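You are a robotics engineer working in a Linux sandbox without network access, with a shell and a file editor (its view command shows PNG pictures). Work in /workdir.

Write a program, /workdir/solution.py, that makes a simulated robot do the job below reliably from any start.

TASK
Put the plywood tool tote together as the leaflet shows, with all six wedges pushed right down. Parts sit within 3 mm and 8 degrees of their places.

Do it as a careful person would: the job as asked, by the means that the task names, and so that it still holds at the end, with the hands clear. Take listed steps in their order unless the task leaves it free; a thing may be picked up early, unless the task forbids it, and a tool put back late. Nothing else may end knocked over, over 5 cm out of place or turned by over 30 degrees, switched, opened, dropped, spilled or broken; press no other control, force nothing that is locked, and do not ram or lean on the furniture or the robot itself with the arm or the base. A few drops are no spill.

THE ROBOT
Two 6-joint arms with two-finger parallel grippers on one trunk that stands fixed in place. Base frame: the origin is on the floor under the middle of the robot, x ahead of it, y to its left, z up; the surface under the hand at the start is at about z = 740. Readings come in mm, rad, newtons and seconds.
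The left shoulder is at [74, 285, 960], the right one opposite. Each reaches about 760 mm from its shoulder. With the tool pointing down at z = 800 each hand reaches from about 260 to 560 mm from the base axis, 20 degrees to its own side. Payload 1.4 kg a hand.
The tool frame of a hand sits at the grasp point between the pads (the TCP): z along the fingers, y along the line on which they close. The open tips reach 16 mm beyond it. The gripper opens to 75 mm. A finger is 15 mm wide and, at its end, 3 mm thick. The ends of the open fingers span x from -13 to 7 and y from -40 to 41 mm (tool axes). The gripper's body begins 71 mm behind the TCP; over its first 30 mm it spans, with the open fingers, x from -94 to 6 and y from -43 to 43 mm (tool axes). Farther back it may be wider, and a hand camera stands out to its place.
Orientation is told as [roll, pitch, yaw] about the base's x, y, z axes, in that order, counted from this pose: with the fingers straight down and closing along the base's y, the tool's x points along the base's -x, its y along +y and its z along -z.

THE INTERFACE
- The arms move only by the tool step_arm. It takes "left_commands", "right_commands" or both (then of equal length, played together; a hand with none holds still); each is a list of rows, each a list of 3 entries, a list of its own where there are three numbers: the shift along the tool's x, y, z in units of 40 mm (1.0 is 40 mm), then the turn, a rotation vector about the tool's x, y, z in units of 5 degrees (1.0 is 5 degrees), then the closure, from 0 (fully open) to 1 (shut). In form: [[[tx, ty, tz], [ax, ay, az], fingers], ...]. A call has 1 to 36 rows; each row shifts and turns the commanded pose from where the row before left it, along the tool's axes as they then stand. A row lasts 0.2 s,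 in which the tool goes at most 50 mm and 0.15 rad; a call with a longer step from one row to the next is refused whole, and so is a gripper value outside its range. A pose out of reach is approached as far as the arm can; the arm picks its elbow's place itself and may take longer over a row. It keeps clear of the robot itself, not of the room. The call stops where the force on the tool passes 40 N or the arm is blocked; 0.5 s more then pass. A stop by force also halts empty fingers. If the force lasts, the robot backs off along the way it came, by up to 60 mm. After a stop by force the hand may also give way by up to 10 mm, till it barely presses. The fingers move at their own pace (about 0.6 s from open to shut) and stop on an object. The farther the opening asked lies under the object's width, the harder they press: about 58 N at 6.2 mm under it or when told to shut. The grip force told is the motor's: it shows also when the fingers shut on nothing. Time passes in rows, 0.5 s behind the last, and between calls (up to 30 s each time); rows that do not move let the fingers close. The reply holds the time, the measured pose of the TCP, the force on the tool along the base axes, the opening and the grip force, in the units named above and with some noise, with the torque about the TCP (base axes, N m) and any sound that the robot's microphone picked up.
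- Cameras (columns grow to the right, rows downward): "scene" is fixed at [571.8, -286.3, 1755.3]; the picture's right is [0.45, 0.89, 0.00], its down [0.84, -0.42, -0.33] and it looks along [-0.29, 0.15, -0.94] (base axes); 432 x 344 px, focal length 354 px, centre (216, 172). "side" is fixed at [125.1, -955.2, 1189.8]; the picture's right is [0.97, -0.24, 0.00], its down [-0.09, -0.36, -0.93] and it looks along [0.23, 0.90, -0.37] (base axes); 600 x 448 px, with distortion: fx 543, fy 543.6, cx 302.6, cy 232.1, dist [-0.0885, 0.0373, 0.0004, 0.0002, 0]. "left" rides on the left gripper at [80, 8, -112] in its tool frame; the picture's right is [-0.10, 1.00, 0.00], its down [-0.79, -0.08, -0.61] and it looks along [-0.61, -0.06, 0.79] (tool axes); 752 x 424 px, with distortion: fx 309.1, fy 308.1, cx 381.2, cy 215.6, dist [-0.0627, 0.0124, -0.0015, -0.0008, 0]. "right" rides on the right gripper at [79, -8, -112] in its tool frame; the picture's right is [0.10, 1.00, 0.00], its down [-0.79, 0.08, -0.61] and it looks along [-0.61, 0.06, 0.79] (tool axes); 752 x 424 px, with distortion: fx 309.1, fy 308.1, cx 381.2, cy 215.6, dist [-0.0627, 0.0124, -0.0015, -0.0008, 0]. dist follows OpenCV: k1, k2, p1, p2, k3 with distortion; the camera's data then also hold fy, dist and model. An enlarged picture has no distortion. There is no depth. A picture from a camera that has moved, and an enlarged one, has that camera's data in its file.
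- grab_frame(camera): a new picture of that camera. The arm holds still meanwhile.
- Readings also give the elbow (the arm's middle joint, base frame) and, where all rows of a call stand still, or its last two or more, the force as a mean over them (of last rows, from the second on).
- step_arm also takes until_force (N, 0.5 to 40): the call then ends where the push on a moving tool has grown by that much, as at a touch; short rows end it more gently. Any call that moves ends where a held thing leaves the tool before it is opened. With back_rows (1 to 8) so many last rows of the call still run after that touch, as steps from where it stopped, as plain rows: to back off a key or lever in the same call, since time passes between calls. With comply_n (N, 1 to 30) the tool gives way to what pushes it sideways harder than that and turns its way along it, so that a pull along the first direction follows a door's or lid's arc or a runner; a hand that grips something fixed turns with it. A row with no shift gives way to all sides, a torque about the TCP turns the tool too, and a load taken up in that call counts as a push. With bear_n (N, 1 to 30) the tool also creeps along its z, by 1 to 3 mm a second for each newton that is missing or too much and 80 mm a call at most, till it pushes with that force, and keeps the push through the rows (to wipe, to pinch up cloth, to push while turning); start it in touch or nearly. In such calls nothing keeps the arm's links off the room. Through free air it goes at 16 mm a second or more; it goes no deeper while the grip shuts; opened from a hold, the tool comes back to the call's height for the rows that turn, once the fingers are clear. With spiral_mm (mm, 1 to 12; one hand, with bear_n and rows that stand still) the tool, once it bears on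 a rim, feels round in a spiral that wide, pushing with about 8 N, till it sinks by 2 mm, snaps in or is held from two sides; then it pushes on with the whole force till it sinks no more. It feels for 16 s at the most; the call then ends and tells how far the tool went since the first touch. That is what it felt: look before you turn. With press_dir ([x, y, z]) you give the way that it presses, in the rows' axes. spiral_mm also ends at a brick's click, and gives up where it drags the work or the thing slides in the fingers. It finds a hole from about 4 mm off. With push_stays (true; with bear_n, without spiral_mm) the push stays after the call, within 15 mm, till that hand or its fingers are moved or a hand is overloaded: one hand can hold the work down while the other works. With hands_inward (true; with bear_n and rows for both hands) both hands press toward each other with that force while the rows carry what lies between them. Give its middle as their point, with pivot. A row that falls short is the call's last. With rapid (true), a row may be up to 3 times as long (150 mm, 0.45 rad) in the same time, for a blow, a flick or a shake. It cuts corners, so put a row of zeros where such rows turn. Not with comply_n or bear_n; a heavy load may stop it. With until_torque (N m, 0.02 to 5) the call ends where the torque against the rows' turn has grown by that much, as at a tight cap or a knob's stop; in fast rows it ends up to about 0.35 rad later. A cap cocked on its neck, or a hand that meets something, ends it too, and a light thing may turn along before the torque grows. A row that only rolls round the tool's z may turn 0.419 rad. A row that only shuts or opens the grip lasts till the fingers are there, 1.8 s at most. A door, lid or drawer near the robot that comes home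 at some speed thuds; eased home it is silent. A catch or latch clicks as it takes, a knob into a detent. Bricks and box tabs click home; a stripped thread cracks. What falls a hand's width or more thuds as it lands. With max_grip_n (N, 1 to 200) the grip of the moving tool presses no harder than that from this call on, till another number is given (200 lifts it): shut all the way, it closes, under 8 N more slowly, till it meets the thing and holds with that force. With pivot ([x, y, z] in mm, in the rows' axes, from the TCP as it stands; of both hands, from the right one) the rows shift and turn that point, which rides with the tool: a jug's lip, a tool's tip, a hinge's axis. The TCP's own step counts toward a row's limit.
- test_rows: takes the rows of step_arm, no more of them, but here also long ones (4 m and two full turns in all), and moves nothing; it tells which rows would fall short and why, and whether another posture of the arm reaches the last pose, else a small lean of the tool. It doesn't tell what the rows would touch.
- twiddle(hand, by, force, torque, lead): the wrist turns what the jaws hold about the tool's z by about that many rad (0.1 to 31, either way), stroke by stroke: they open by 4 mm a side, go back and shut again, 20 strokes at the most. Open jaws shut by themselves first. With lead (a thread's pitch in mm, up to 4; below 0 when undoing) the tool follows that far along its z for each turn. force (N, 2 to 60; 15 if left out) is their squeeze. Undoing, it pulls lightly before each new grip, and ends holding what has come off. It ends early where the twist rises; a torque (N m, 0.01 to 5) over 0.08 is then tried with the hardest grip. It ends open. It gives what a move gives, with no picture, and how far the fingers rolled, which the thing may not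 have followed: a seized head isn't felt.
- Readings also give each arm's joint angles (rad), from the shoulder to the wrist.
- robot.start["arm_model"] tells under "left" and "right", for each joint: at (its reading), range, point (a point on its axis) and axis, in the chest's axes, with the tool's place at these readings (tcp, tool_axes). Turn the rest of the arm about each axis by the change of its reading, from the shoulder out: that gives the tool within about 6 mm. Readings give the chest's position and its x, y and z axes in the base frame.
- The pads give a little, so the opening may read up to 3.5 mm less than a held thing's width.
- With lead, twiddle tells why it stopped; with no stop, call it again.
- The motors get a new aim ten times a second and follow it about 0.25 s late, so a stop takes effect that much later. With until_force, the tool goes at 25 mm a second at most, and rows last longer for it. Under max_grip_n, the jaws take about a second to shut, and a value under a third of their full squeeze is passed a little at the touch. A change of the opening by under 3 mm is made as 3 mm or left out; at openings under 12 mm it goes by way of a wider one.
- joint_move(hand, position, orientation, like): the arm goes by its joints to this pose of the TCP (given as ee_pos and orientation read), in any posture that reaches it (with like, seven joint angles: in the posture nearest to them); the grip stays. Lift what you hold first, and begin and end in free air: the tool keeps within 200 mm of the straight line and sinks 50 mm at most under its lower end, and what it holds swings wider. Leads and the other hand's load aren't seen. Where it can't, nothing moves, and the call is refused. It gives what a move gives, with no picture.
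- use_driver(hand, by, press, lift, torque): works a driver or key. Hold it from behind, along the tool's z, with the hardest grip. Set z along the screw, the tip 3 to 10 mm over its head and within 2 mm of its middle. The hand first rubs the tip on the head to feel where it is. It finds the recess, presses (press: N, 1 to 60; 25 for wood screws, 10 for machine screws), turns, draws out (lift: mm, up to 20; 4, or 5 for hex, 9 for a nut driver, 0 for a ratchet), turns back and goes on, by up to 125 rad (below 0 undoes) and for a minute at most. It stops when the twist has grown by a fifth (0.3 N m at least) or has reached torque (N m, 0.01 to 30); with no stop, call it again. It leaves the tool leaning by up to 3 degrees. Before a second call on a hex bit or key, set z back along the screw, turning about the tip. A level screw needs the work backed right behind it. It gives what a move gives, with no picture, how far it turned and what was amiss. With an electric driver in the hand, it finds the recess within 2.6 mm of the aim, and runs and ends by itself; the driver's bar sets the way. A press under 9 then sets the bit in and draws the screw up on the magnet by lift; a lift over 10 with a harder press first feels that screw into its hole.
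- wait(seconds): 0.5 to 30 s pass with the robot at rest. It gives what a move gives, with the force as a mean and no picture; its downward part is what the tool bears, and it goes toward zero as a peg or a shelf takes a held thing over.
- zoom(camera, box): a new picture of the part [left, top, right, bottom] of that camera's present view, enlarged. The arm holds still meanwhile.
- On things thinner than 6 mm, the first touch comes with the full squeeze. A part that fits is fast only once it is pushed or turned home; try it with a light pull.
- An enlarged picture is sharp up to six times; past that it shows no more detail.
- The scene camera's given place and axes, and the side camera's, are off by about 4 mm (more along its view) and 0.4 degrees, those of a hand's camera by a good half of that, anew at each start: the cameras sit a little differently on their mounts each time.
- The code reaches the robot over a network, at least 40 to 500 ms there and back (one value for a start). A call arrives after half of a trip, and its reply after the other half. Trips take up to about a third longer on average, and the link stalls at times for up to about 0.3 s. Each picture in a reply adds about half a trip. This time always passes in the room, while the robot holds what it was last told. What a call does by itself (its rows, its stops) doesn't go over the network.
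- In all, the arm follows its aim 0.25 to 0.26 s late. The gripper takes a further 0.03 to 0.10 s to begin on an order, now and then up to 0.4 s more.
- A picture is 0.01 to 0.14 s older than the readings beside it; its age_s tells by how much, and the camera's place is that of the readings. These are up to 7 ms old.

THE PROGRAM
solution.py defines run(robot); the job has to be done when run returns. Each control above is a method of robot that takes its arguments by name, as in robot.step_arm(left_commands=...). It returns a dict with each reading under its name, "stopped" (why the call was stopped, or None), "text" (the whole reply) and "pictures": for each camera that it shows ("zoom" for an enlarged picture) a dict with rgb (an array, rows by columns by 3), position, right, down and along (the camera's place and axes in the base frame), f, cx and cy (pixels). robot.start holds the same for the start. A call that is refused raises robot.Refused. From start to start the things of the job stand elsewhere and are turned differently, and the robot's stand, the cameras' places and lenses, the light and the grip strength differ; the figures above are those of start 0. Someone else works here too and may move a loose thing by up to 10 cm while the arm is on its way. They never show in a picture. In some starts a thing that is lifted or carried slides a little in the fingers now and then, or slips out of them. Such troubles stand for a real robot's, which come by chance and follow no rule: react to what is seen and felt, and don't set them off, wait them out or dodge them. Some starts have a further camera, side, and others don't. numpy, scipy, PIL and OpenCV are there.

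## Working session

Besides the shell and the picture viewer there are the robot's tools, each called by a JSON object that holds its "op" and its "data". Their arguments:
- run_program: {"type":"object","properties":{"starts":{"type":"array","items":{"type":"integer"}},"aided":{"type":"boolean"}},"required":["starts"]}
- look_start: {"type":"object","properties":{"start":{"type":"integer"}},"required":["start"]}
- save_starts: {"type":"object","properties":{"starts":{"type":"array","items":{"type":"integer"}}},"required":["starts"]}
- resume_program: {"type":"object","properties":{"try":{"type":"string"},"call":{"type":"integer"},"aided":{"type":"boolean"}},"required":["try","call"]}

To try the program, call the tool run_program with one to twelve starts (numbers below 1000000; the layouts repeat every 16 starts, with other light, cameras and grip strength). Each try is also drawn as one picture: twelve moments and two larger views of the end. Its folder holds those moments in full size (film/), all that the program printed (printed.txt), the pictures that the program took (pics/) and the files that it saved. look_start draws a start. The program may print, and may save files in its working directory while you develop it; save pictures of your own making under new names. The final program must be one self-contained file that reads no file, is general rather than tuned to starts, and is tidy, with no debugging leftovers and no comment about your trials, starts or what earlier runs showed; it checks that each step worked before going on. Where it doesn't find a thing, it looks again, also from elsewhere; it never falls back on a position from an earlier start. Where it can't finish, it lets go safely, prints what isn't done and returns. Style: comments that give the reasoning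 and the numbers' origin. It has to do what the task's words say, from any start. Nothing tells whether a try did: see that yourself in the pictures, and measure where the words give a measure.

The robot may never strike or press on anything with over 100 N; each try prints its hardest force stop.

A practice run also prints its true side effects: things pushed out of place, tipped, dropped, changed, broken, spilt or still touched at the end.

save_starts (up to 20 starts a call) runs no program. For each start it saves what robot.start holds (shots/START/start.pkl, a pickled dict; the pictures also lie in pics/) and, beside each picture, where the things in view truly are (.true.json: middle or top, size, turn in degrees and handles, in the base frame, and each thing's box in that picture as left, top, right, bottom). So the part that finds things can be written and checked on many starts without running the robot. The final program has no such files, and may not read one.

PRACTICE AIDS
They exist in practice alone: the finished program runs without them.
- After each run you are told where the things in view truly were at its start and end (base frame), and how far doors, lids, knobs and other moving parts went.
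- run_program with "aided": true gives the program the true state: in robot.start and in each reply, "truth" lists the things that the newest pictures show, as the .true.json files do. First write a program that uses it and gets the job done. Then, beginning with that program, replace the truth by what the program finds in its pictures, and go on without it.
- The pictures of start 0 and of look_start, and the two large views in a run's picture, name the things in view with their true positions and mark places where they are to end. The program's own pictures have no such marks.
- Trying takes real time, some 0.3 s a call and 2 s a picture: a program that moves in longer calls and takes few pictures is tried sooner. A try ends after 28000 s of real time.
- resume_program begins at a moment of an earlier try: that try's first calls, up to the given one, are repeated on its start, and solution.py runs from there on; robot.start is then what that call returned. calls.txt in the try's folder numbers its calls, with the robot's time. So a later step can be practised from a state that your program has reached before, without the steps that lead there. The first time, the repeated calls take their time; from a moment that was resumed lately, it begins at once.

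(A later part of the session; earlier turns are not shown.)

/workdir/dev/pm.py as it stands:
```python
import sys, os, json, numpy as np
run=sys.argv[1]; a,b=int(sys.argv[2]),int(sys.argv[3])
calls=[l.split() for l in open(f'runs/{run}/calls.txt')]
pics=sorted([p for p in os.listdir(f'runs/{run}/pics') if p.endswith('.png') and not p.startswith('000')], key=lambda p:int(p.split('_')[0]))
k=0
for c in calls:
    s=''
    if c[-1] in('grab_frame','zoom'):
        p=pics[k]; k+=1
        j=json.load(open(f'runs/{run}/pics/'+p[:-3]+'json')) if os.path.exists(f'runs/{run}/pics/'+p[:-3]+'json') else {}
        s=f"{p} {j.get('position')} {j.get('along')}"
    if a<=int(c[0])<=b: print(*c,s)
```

View /workdir/tmp/mk.png

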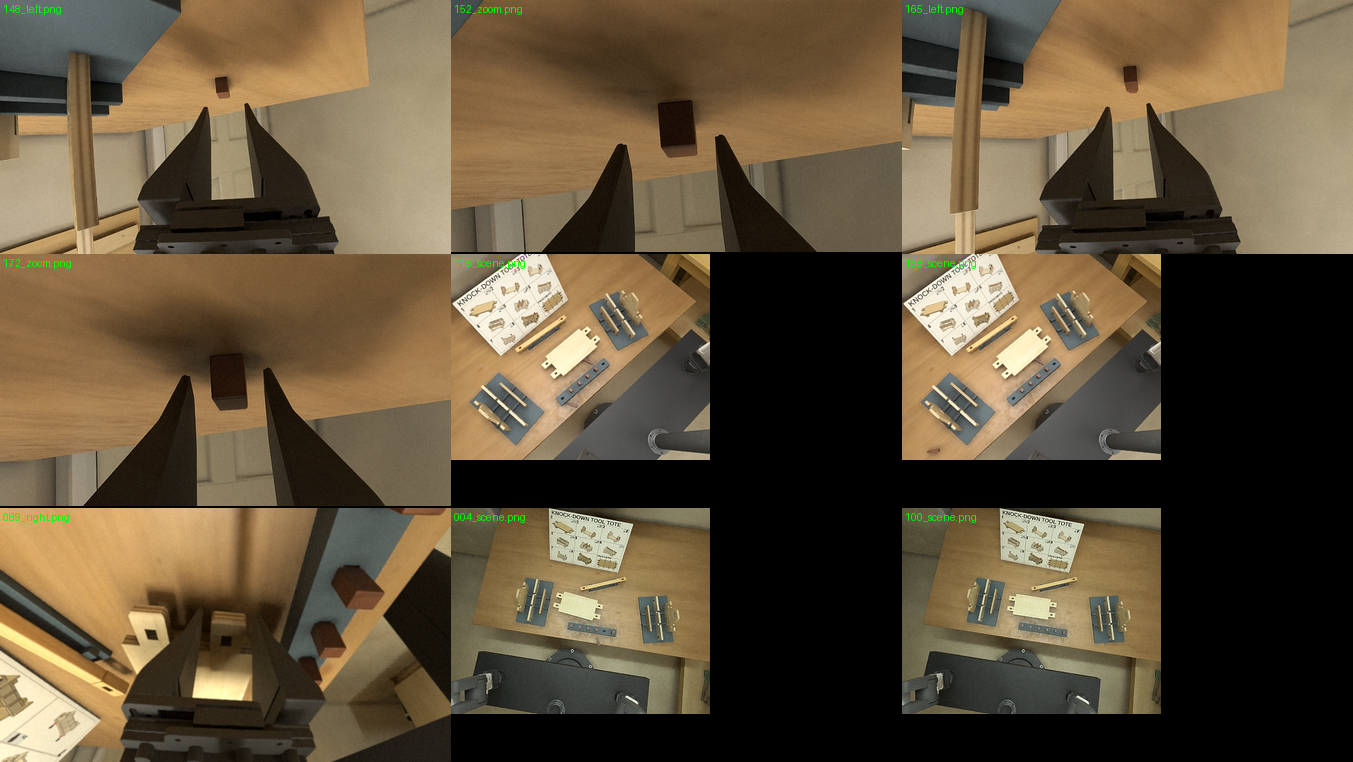

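```bash
cd /workdir && python dev/pm.py 055_start413 88 103 | cut -c1-110; cmp solution.py tmp/solution_055.py && echo "solution is 055"; grep -nE "open\(|pickle|truth|np\.load|import |print\(" solution.py; grep -niE "#.*(trial|earlier run|start [0-9]|layout|debug|todo|runs? show)" solution.py; sed -n 1,40p solution.py
```

```text
88 127.3 s step_arm 
89 134.4 s step_arm 
90 134.6 s grab_frame 109_left.png [540.5, 132.3, 861.1] [0.3134, -0.929, -0.1969]
91 136.9 s step_arm 
92 137.1 s grab_frame 111_left.png [549.8, 114.8, 832.5] [0.2952, -0.9339, -0.202]
93 139.9 s step_arm 
94 142.2 s step_arm 
95 144.5 s step_arm 
96 144.6 s grab_frame 116_left.png [551.3, 100.7, 807.8] [0.2882, -0.9344, -0.2094]
97 147.2 s step_arm 
98 149.5 s step_arm 
99 151.7 s step_arm 
100 154.1 s step_arm 
101 161.5 s step_arm 
102 161.7 s grab_frame 124_scene.png [266.9, -66.8, 1872.9] [0.1696, 0.0274, -0.9851]
103 161.9 s zoom 125_zoom.png [266.9, -66.8, 1872.9] [0.1696, 0.0274, -0.9851]
solution is 055
14:import contextlib
15:import copy
16:import itertools
17:import os
21:import cv2
22:import numpy as np
23:from scipy.spatial import ConvexHull
24:from scipy.spatial.transform import Rotation
3111:            print(f"Hitch: {trouble}.")
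3142:            print("The tote is together and all six wedges are down.")
3146:            print(f"Not done: {', '.join(left) or ('the last check' if self.steps else 'finding the parts')}.")
"""Puts the plywood tool tote together in the leaflet's order: the two ends onto the floor's tenons,
four wedges, the two sides, the two dividers, the bar, and its two wedges.

The joints have under a millimetre of play, while the hands truly lie some millimetres and degrees from
where they are read. So every part has a solid model whose edges are fitted to the pictures. That finds the
things, shows where a hand truly is and how a part lies in it, and checks each part once it is set in.
Hand, grasp and way are chosen anew for each part from the same models. While one hand sets a part in, the
other watches from aside and, for the ends, holds the floor down. Whenever a check fails, the hands draw
back, the bench is looked over again, and the work goes on from what is seen there.

The file runs from the bottom layer up: poses, models, fitting, kinematics, an arm, finding things,
the bench, planning, taking and setting in, and the whole job.
"""
import contextlib
import copy
import itertools
import os

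os.environ.setdefault("OPENBLAS_NUM_THREADS", "1")      # the matrices are small; more threads only cost time

import cv2
import numpy as np
from scipy.spatial import ConvexHull
from scipy.spatial.transform import Rotation

# ---------------------------------------------------------------------------
# Poses (4 x 4 matrices; mm and rad unless a name says degrees)
# ---------------------------------------------------------------------------

X, Y, Z = np.eye(3)
DEG = np.pi / 180
TOOL_DOWN = np.diag([-1.0, 1.0, -1.0])      # tool axes at orientation [0, 0, 0]
HALF_TURN = np.diag([-1.0, -1.0, 1.0, 1.0])     # about z; it leaves every part as it is
FLAT = np.array([1, 1, 0, 0, 0, 1])         # the parts of a twist that keep a thing on the table
norm, inv = np.linalg.norm, np.linalg.inv


class Trouble(Exception):
    """A step has not worked."""
```

{"op": "run_program", "data": {"starts": [421,422,423,425,426]}}

```text
start 421: the program ran to its end; ended at 1010 s after 634 calls; force stops 0; side effects: none; picture: runs/056_start421/film.png
truly, at the start (base frame, mm): tote floor middle [390.0, 138.0, 758.0], turned -82.0 degrees; handle bar middle [548.0, 46.0, 767.0], turned -95.0 degrees; tote end middle [436.0, 467.0, 824.0], turned 6.0 degrees; tote side middle [442.0, 413.0, 776.0], turned 6.0 degrees; tote divider middle [447.0, 358.0, 776.0], turned 6.0 degrees; tote end middle [404.0, -301.0, 824.0], turned 17.0 degrees; tote side middle [388.0, -249.0, 776.0], turned 17.0 degrees; tote divider middle [371.0, -196.0, 776.0], turned 17.0 degrees; wedge middle [274.0, 218.0, 770.0], turned -94.0 degrees; wedge middle [271.0, 172.0, 770.0], turned -94.0 degrees; wedge middle [268.0, 126.0, 770.0], turned -94.0 degrees; wedge middle [265.0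, 80.0, 770.0], turned -94.0 degrees; wedge middle [262.0, 34.0, 770.0], turned -94.0 degrees; wedge middle [259.0, -12.0, 770.0], turned -94.0 degrees; wedge block middle [267.0, 103.0, 754.0], turned -94.0 degrees; left panel holder middle [442.0, 413.0, 752.0], turned -84.0 degrees
truly, at the end (base frame, mm): tote floor middle [395.0, 53.0, 758.0], turned -91.0 degrees; handle bar middle [395.0, 54.0, 866.0], turned -90.0 degrees; tote end middle [396.0, 159.0, 815.0], turned -1.0 degrees; tote side middle [450.0, 53.0, 803.0], turned -91.0 degrees; tote divider middle [394.0, 87.0, 803.0], turned -1.0 degrees; tote end middle [394.0, -52.0, 815.0], turned -1.0 degrees; tote side middle [339.0, 54.0, 803.0], turned 89.0 degrees; tote divider middle [394.0, 19.0, 803.0], turned -1.0 degrees; wedge middle [426.0, 169.0, 778.0], turned -91.0 degrees; wedge middle [366.0, 170.0, 778.0], turned -91.0 degrees; wedge middle [364.0, -63.0, 778.0], turned -91.0 degrees; wedge middle [394.0, -62.0, 876.0], turned -91.0 degrees; wedge middle [395.0, 170.0, 876.0], turned -91.0 degrees; wedge middle [424.0, -63.0, 778.0], turned 89.0 degrees
The tote is together and all six wedges are down.

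start 422: the program ran to its end; ended at 1146 s after 787 calls; force stops 0; side effects: none; picture: runs/056_start422/film.png
truly, at the start (base frame, mm): tote floor middle [415.0, -61.0, 758.0], turned 95.0 degrees; handle bar middle [566.0, -146.0, 767.0], turned -80.0 degrees; tote end middle [437.0, 260.0, 824.0], turned -4.0 degrees; tote side middle [433.0, 205.0, 776.0], turned -4.0 degrees; tote divider middle [429.0, 150.0, 776.0], turned -4.0 degrees; tote end middle [474.0, -494.0, 824.0], turned 3.0 degrees; tote side middle [471.0, -439.0, 776.0], turned 3.0 degrees; tote divider middle [468.0, -384.0, 776.0], turned 3.0 degrees; wedge middle [273.0, -4.0, 770.0], turned -89.0 degrees; wedge middle [274.0, -50.0, 770.0], turned -89.0 degrees; wedge middle [321.0, -73.0, 746.0], turned 47.0 degrees; wedge middle [275.0, -142.0, 770.0], turned -89.0 degrees; wedge middle [240.0, -257.0, 763.0], turned 0.0 degrees; wedge middle [277.0, -234.0, 770.0], turned -89.0 degrees; wedge block middle [275.0, -119.0, 754.0], turned -89.0 degrees; left panel holder middle [433.0, 205.0, 752.0], turned -94.0 degrees
truly, at the end (base frame, mm): tote floor middle [404.0, -70.0, 758.0], turned 92.0 degrees; handle bar middle [403.0, -71.0, 866.0], turned -88.0 degrees; tote end middle [400.0, 35.0, 815.0], turned 2.0 degrees; tote side middle [348.0, -73.0, 803.0], turned -88.0 degrees; tote divider middle [402.0, -36.0, 803.0], turned 2.0 degrees; tote end middle [408.0, -175.0, 815.0], turned 2.0 degrees; tote side middle [459.0, -68.0, 803.0], turned 92.0 degrees; tote divider middle [404.0, -104.0, 803.0], turned 2.0 degrees; wedge middle [408.0, -187.0, 876.0], turned -87.0 degrees; wedge middle [398.0, 45.0, 876.0], turned -88.0 degrees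; wedge middle [379.0, -188.0, 778.0], turned -88.0 degrees; wedge middle [429.0, 47.0, 778.0], turned -88.0 degrees; wedge middle [370.0, 45.0, 778.0], turned 93.0 degrees; wedge middle [439.0, -185.0, 778.0], turned -88.0 degrees
Hitch: the wedge is not where it should be.
The tote is together and all six wedges are down.

start 423: the program ran to its end; ended at 969 s after 615 calls; force stops 0; side effects: none; picture: runs/056_start423/film.png
truly, at the start (base frame, mm): tote floor middle [515.0, 58.0, 758.0], turned 93.0 degrees; handle bar middle [665.0, 25.0, 767.0], turned -87.0 degrees; tote end middle [492.0, 437.0, 824.0], turned 13.0 degrees; tote side middle [504.0, 384.0, 776.0], turned 13.0 degrees; tote divider middle [517.0, 330.0, 776.0], turned 13.0 degrees; tote end middle [528.0, -356.0, 824.0], turned 21.0 degrees; tote side middle [508.0, -305.0, 776.0], turned 21.0 degrees; tote divider middle [488.0, -254.0, 776.0], turned 21.0 degrees; wedge middle [371.0, 150.0, 770.0], turned -83.0 degrees; wedge middle [377.0, 104.0, 770.0], turned -83.0 degrees; wedge middle [382.0, 59.0, 770.0], turned -83.0 degrees; wedge middle [388.0, 13.0, 770.0], turned -83.0 degrees; wedge middle [393.0, -33.0, 770.0], turned -83.0 degrees; wedge middle [399.0, -78.0, 770.0], turned -83.0 degrees; wedge block middle [385.0, 36.0, 754.0], turned -83.0 degrees; right panel holder middle [508.0, -305.0, 752.0], turned -69.0 degrees
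truly, at the end (base frame, mm): tote floor middle [506.0, 50.0, 758.0], turned 93.0 degrees; handle bar middle [505.0, 51.0, 866.0], turned -87.0 degrees; tote end middle [500.0, 154.0, 815.0], turned 3.0 degrees; tote side middle [450.0, 47.0, 803.0], turned -87.0 degrees; tote divider middle [503.0, 83.0, 803.0], turned 3.0 degrees; tote end middle [511.0, -55.0, 815.0], turned 3.0 degrees; tote side middle [560.0, 52.0, 803.0], turned 93.0 degrees; tote divider middle [507.0, 15.0, 803.0], turned 3.0 degrees; wedge middle [470.0, 164.0, 778.0], turned -87.0 degrees; wedge middle [530.0, 167.0, 778.0], turned -87.0 degrees; wedge middle [499.0, 167.0, 876.0], turned -87.0 degrees; wedge middle [510.0, -66.0, 876.0], turned -87.0 degrees; wedge middle [482.0, -68.0, 778.0], turned -87.0 degrees; wedge middle [542.0, -65.0, 778.0], turned -87.0 degrees
The tote is together and all six wedges are down.

start 425: the program ran to its end; ended at 1155 s after 772 calls; force stops 0; side effects: none; picture: runs/056_start425/film.png
truly, at the start (base frame, mm): tote floor middle [456.0, 162.0, 758.0], turned -90.0 degrees; handle bar middle [597.0, 144.0, 767.0], turned -85.0 degrees; tote end middle [475.0, 483.0, 824.0], turned -6.0 degrees; tote side middle [470.0, 428.0, 776.0], turned -6.0 degrees; tote divider middle [464.0, 373.0, 776.0], turned -6.0 degrees; tote end middle [484.0, -283.0, 824.0], turned 32.0 degrees; tote side middle [454.0, -237.0, 776.0], turned 32.0 degrees; tote divider middle [425.0, -190.0, 776.0], turned 32.0 degrees; wedge middle [317.0, 186.0, 770.0], turned -90.0 degrees; wedge middle [316.0, 140.0, 770.0], turned -90.0 degrees; wedge middle [350.0, 73.0, 763.0], turned -125.0 degrees; wedge middle [316.0, 48.0,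 770.0], turned -90.0 degrees; wedge middle [315.0, 2.0, 770.0], turned -90.0 degrees; wedge middle [287.0, -14.0, 763.0], turned -2.0 degrees; wedge block middle [316.0, 71.0, 754.0], turned -90.0 degrees; right panel holder middle [454.0, -237.0, 752.0], turned -58.0 degrees
truly, at the end (base frame, mm): tote floor middle [437.0, 86.0, 758.0], turned -90.0 degrees; handle bar middle [436.0, 86.0, 866.0], turned -91.0 degrees; tote end middle [437.0, 191.0, 815.0], turned 0.0 degrees; tote side middle [492.0, 86.0, 803.0], turned -90.0 degrees; tote divider middle [437.0, 120.0, 803.0], turned 0.0 degrees; tote end middle [436.0, -19.0, 815.0], turned 0.0 degrees; tote side middle [381.0, 86.0, 803.0], turned 90.0 degrees; tote divider middle [436.0, 52.0, 803.0], turned 0.0 degrees; wedge middle [466.0, 202.0, 778.0], turned -90.0 degrees; wedge middle [407.0, 203.0, 778.0], turned 90.0 degrees; wedge middle [438.0, 202.0, 876.0], turned -91.0 degrees; wedge middle [466.0, -30.0, 778.0], turned -90.0 degrees; wedge middle [406.0, -30.0, 778.0], turned -90.0 degrees; wedge middle [436.0, -30.0, 876.0], turned 90.0 degrees
The tote is together and all six wedges are down.

start 426: the program ran to its end; ended at 1192 s after 789 calls; force stops 0; side effects: none; picture: runs/056_start426/film.png
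truly, at the start (base frame, mm): tote floor middle [526.0, -26.0, 758.0], turned -102.0 degrees; handle bar middle [654.0, 47.0, 767.0], turned -87.0 degrees; tote end middle [497.0, 402.0, 824.0], turned 8.0 degrees; tote side middle [505.0, 347.0, 776.0], turned 8.0 degrees; tote divider middle [513.0, 293.0, 776.0], turned 8.0 degrees; tote end middle [568.0, -350.0, 824.0], turned 6.0 degrees; tote side middle [562.0, -295.0, 776.0], turned 6.0 degrees; tote divider middle [557.0, -241.0, 776.0], turned 6.0 degrees; wedge middle [403.0, 179.0, 763.0], turned -85.0 degrees; wedge middle [326.0, 77.0, 748.0], turned -31.0 degrees; wedge middle [370.0, 53.0, 770.0], turned -90.0 degrees; wedge middle [370.0, 7.0, 770.0], turned -90.0 degrees; wedge middle [402.0, -49.0, 763.0], turned -53.0 degrees; wedge middle [370.0, -85.0, 770.0], turned -90.0 degrees; wedge block middle [370.0, 30.0, 754.0], turned -90.0 degrees; left panel holder middle [505.0, 347.0, 752.0], turned -82.0 degrees
truly, at the end (base frame, mm): tote floor middle [482.0, -12.0, 758.0], turned -92.0 degrees; handle bar middle [482.0, -13.0, 866.0], turned -92.0 degrees; tote end middle [486.0, 93.0, 815.0], turned -2.0 degrees; tote side middle [426.0, -10.0, 803.0], turned -92.0 degrees; tote divider middle [483.0, 22.0, 803.0], turned -2.0 degrees; tote end middle [478.0, -117.0, 815.0], turned -2.0 degrees; tote side middle [537.0, -14.0, 803.0], turned 88.0 degrees; tote divider middle [480.0, -46.0, 803.0], turned -2.0 degrees; wedge middle [516.0, 103.0, 778.0], turned -92.0 degrees; wedge middle [457.0, 106.0, 778.0], turned 88.0 degrees; wedge middle [486.0, 104.0, 876.0], turned -92.0 degrees; wedge middle [448.0, -127.0, 778.0], turned -92.0 degrees; wedge middle [476.0, -129.0, 876.0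], turned -92.0 degrees; wedge middle [508.0, -129.0, 778.0], turned -92.0 degrees
Hitch: stopped in row 6 (left hand): the held thing left the tool; the commanded pose is now the measured one.
The tote is together and all six wedges are down.
```

```bash
cd /workdir && python dev/chk.py <<'EOF'
421: tote floor middle [395.0, 53.0, 758.0], turned -91.0 degrees; handle bar middle [395.0, 54.0, 866.0], turned -90.0 degrees; tote end middle [396.0, 159.0, 815.0], turned -1.0 degrees; tote side middle [450.0, 53.0, 803.0], turned -91.0 degrees; tote divider middle [394.0, 87.0, 803.0], turned -1.0 degrees; tote end middle [394.0, -52.0, 815.0], turned -1.0 degrees; tote side middle [339.0, 54.0, 803.0], turned 89.0 degrees; tote divider middle [394.0, 19.0, 803.0], turned -1.0 degrees; wedge middle [426.0, 169.0, 778.0], turned -91.0 degrees; wedge middle [366.0, 170.0, 778.0], turned -91.0 degrees; wedge middle [364.0, -63.0, 778.0], turned -91.0 degrees; wedge middle [394.0, -62.0, 876.0], turned -91.0 degrees; wedge middle [395.0, 170.0, 876.0], turned -91.0 degrees; wedge middle [424.0, -63.0, 778.0], turned 89.0 degrees
422: tote floor middle [404.0, -70.0, 758.0], turned 92.0 degrees; handle bar middle [403.0, -71.0, 866.0], turned -88.0 degrees; tote end middle [400.0, 35.0, 815.0], turned 2.0 degrees; tote side middle [348.0, -73.0, 803.0], turned -88.0 degrees; tote divider middle [402.0, -36.0, 803.0], turned 2.0 degrees; tote end middle [408.0, -175.0, 815.0], turned 2.0 degrees; tote side middle [459.0, -68.0, 803.0], turned 92.0 degrees; tote divider middle [404.0, -104.0, 803.0], turned 2.0 degrees; wedge middle [408.0, -187.0, 876.0], turned -87.0 degrees; wedge middle [398.0, 45.0, 876.0], turned -88.0 degrees; wedge middle [379.0, -188.0, 778.0], turned -88.0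 degrees; wedge middle [429.0, 47.0, 778.0], turned -88.0 degrees; wedge middle [370.0, 45.0, 778.0], turned 93.0 degrees; wedge middle [439.0, -185.0, 778.0], turned -88.0 degrees
423: tote floor middle [506.0, 50.0, 758.0], turned 93.0 degrees; handle bar middle [505.0, 51.0, 866.0], turned -87.0 degrees; tote end middle [500.0, 154.0, 815.0], turned 3.0 degrees; tote side middle [450.0, 47.0, 803.0], turned -87.0 degrees; tote divider middle [503.0, 83.0, 803.0], turned 3.0 degrees; tote end middle [511.0, -55.0, 815.0], turned 3.0 degrees; tote side middle [560.0, 52.0, 803.0], turned 93.0 degrees; tote divider middle [507.0, 15.0, 803.0], turned 3.0 degrees; wedge middle [470.0, 164.0, 778.0], turned -87.0 degrees; wedge middle [530.0, 167.0, 778.0], turned -87.0 degrees; wedge middle [499.0, 167.0, 876.0], turned -87.0 degrees; wedge middle [510.0, -66.0, 876.0], turned -87.0 degrees; wedge middle [482.0, -68.0, 778.0], turned -87.0 degrees; wedge middle [542.0, -65.0, 778.0], turned -87.0 degrees
425: tote floor middle [437.0, 86.0, 758.0], turned -90.0 degrees; handle bar middle [436.0, 86.0, 866.0], turned -91.0 degrees; tote end middle [437.0, 191.0, 815.0], turned 0.0 degrees; tote side middle [492.0, 86.0, 803.0], turned -90.0 degrees; tote divider middle [437.0, 120.0, 803.0], turned 0.0 degrees; tote end middle [436.0, -19.0, 815.0], turned 0.0 degrees; tote side middle [381.0, 86.0, 803.0], turned 90.0 degrees; tote divider middle [436.0, 52.0, 803.0], turned 0.0 degrees; wedge middle [466.0, 202.0, 778.0], turned -90.0 degrees; wedge middle [407.0, 203.0, 778.0], turned 90.0 degrees; wedge middle [438.0, 202.0, 876.0], turned -91.0 degrees; wedge middle [466.0, -30.0, 778.0], turned -90.0 degrees; wedge middle [406.0, -30.0, 778.0], turned -90.0 degrees;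 wedge middle [436.0, -30.0, 876.0], turned 90.0 degrees
426: tote floor middle [482.0, -12.0, 758.0], turned -92.0 degrees; handle bar middle [482.0, -13.0, 866.0], turned -92.0 degrees; tote end middle [486.0, 93.0, 815.0], turned -2.0 degrees; tote side middle [426.0, -10.0, 803.0], turned -92.0 degrees; tote divider middle [483.0, 22.0, 803.0], turned -2.0 degrees; tote end middle [478.0, -117.0, 815.0], turned -2.0 degrees; tote side middle [537.0, -14.0, 803.0], turned 88.0 degrees; tote divider middle [480.0, -46.0, 803.0], turned -2.0 degrees; wedge middle [516.0, 103.0, 778.0], turned -92.0 degrees; wedge middle [457.0, 106.0, 778.0], turned 88.0 degrees; wedge middle [486.0, 104.0, 876.0], turned -92.0 degrees; wedge middle [448.0, -127.0, 778.0], turned -92.0 degrees; wedge middle [476.0, -129.0, 876.0], turned -92.0 degrees; wedge middle [508.0, -129.0, 778.0], turned -92.0 degrees
EOF
cmp solution.py runs/056_start426/solution.py && echo same-as-tested; grep -n joint_move runs/056_start426/calls.txt; python dev/pm.py 056_start426 0 2000 | grep "_scene" | cut -c1-50
```

```text
421 seats filled 13 of 13; worst mm 1.5 (tote end) worst deg 1.0 worst z 0.0
422 seats filled 13 of 13; worst mm 1.6 (tote divider) worst deg 1.0 worst z 0.0
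423 seats filled 13 of 13; worst mm 1.8 (tote divider) worst deg 0.0 worst z 0.0
425 seats filled 13 of 13; worst mm 1.2 (wedge) worst deg 1.0 worst z 0.0
426 seats filled 13 of 13; worst mm 1.5 (wedge) worst deg 0.0 worst z 0.0
same-as-tested
475:475 747.4 s joint_move
479:479 756.9 s joint_move
3 8.3 s grab_frame 004_scene.png [768.7, 91.8, 176
132 200.5 s grab_frame 159_scene.png [768.7, 91.8,
481 757.9 s grab_frame 530_scene.png [768.7, 91.8,
487 759.8 s grab_frame 536_scene.png [768.7, 91.8,
```

View /workdir/runs/056_start426/film.png

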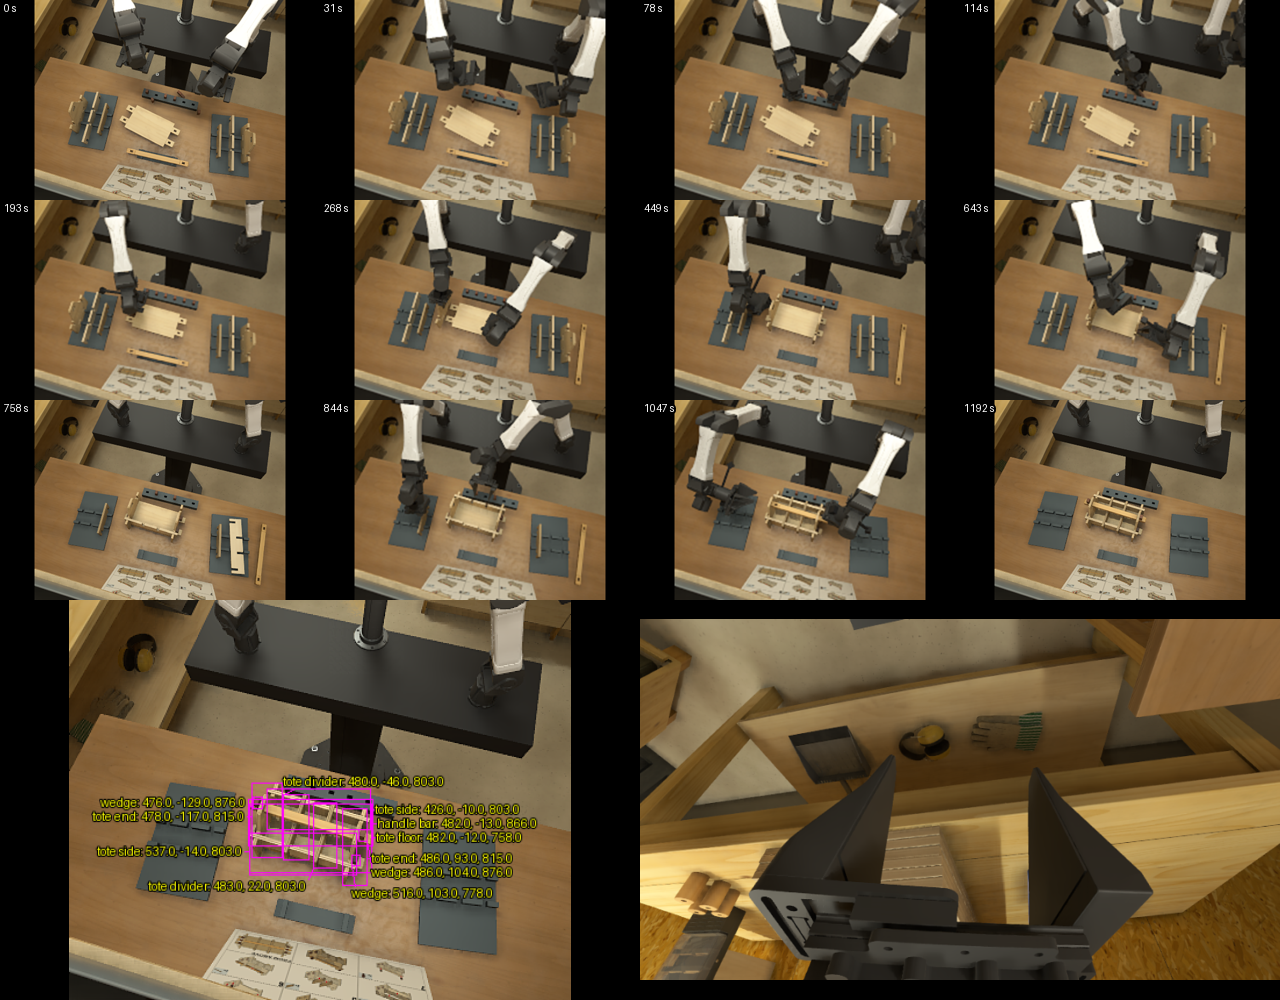

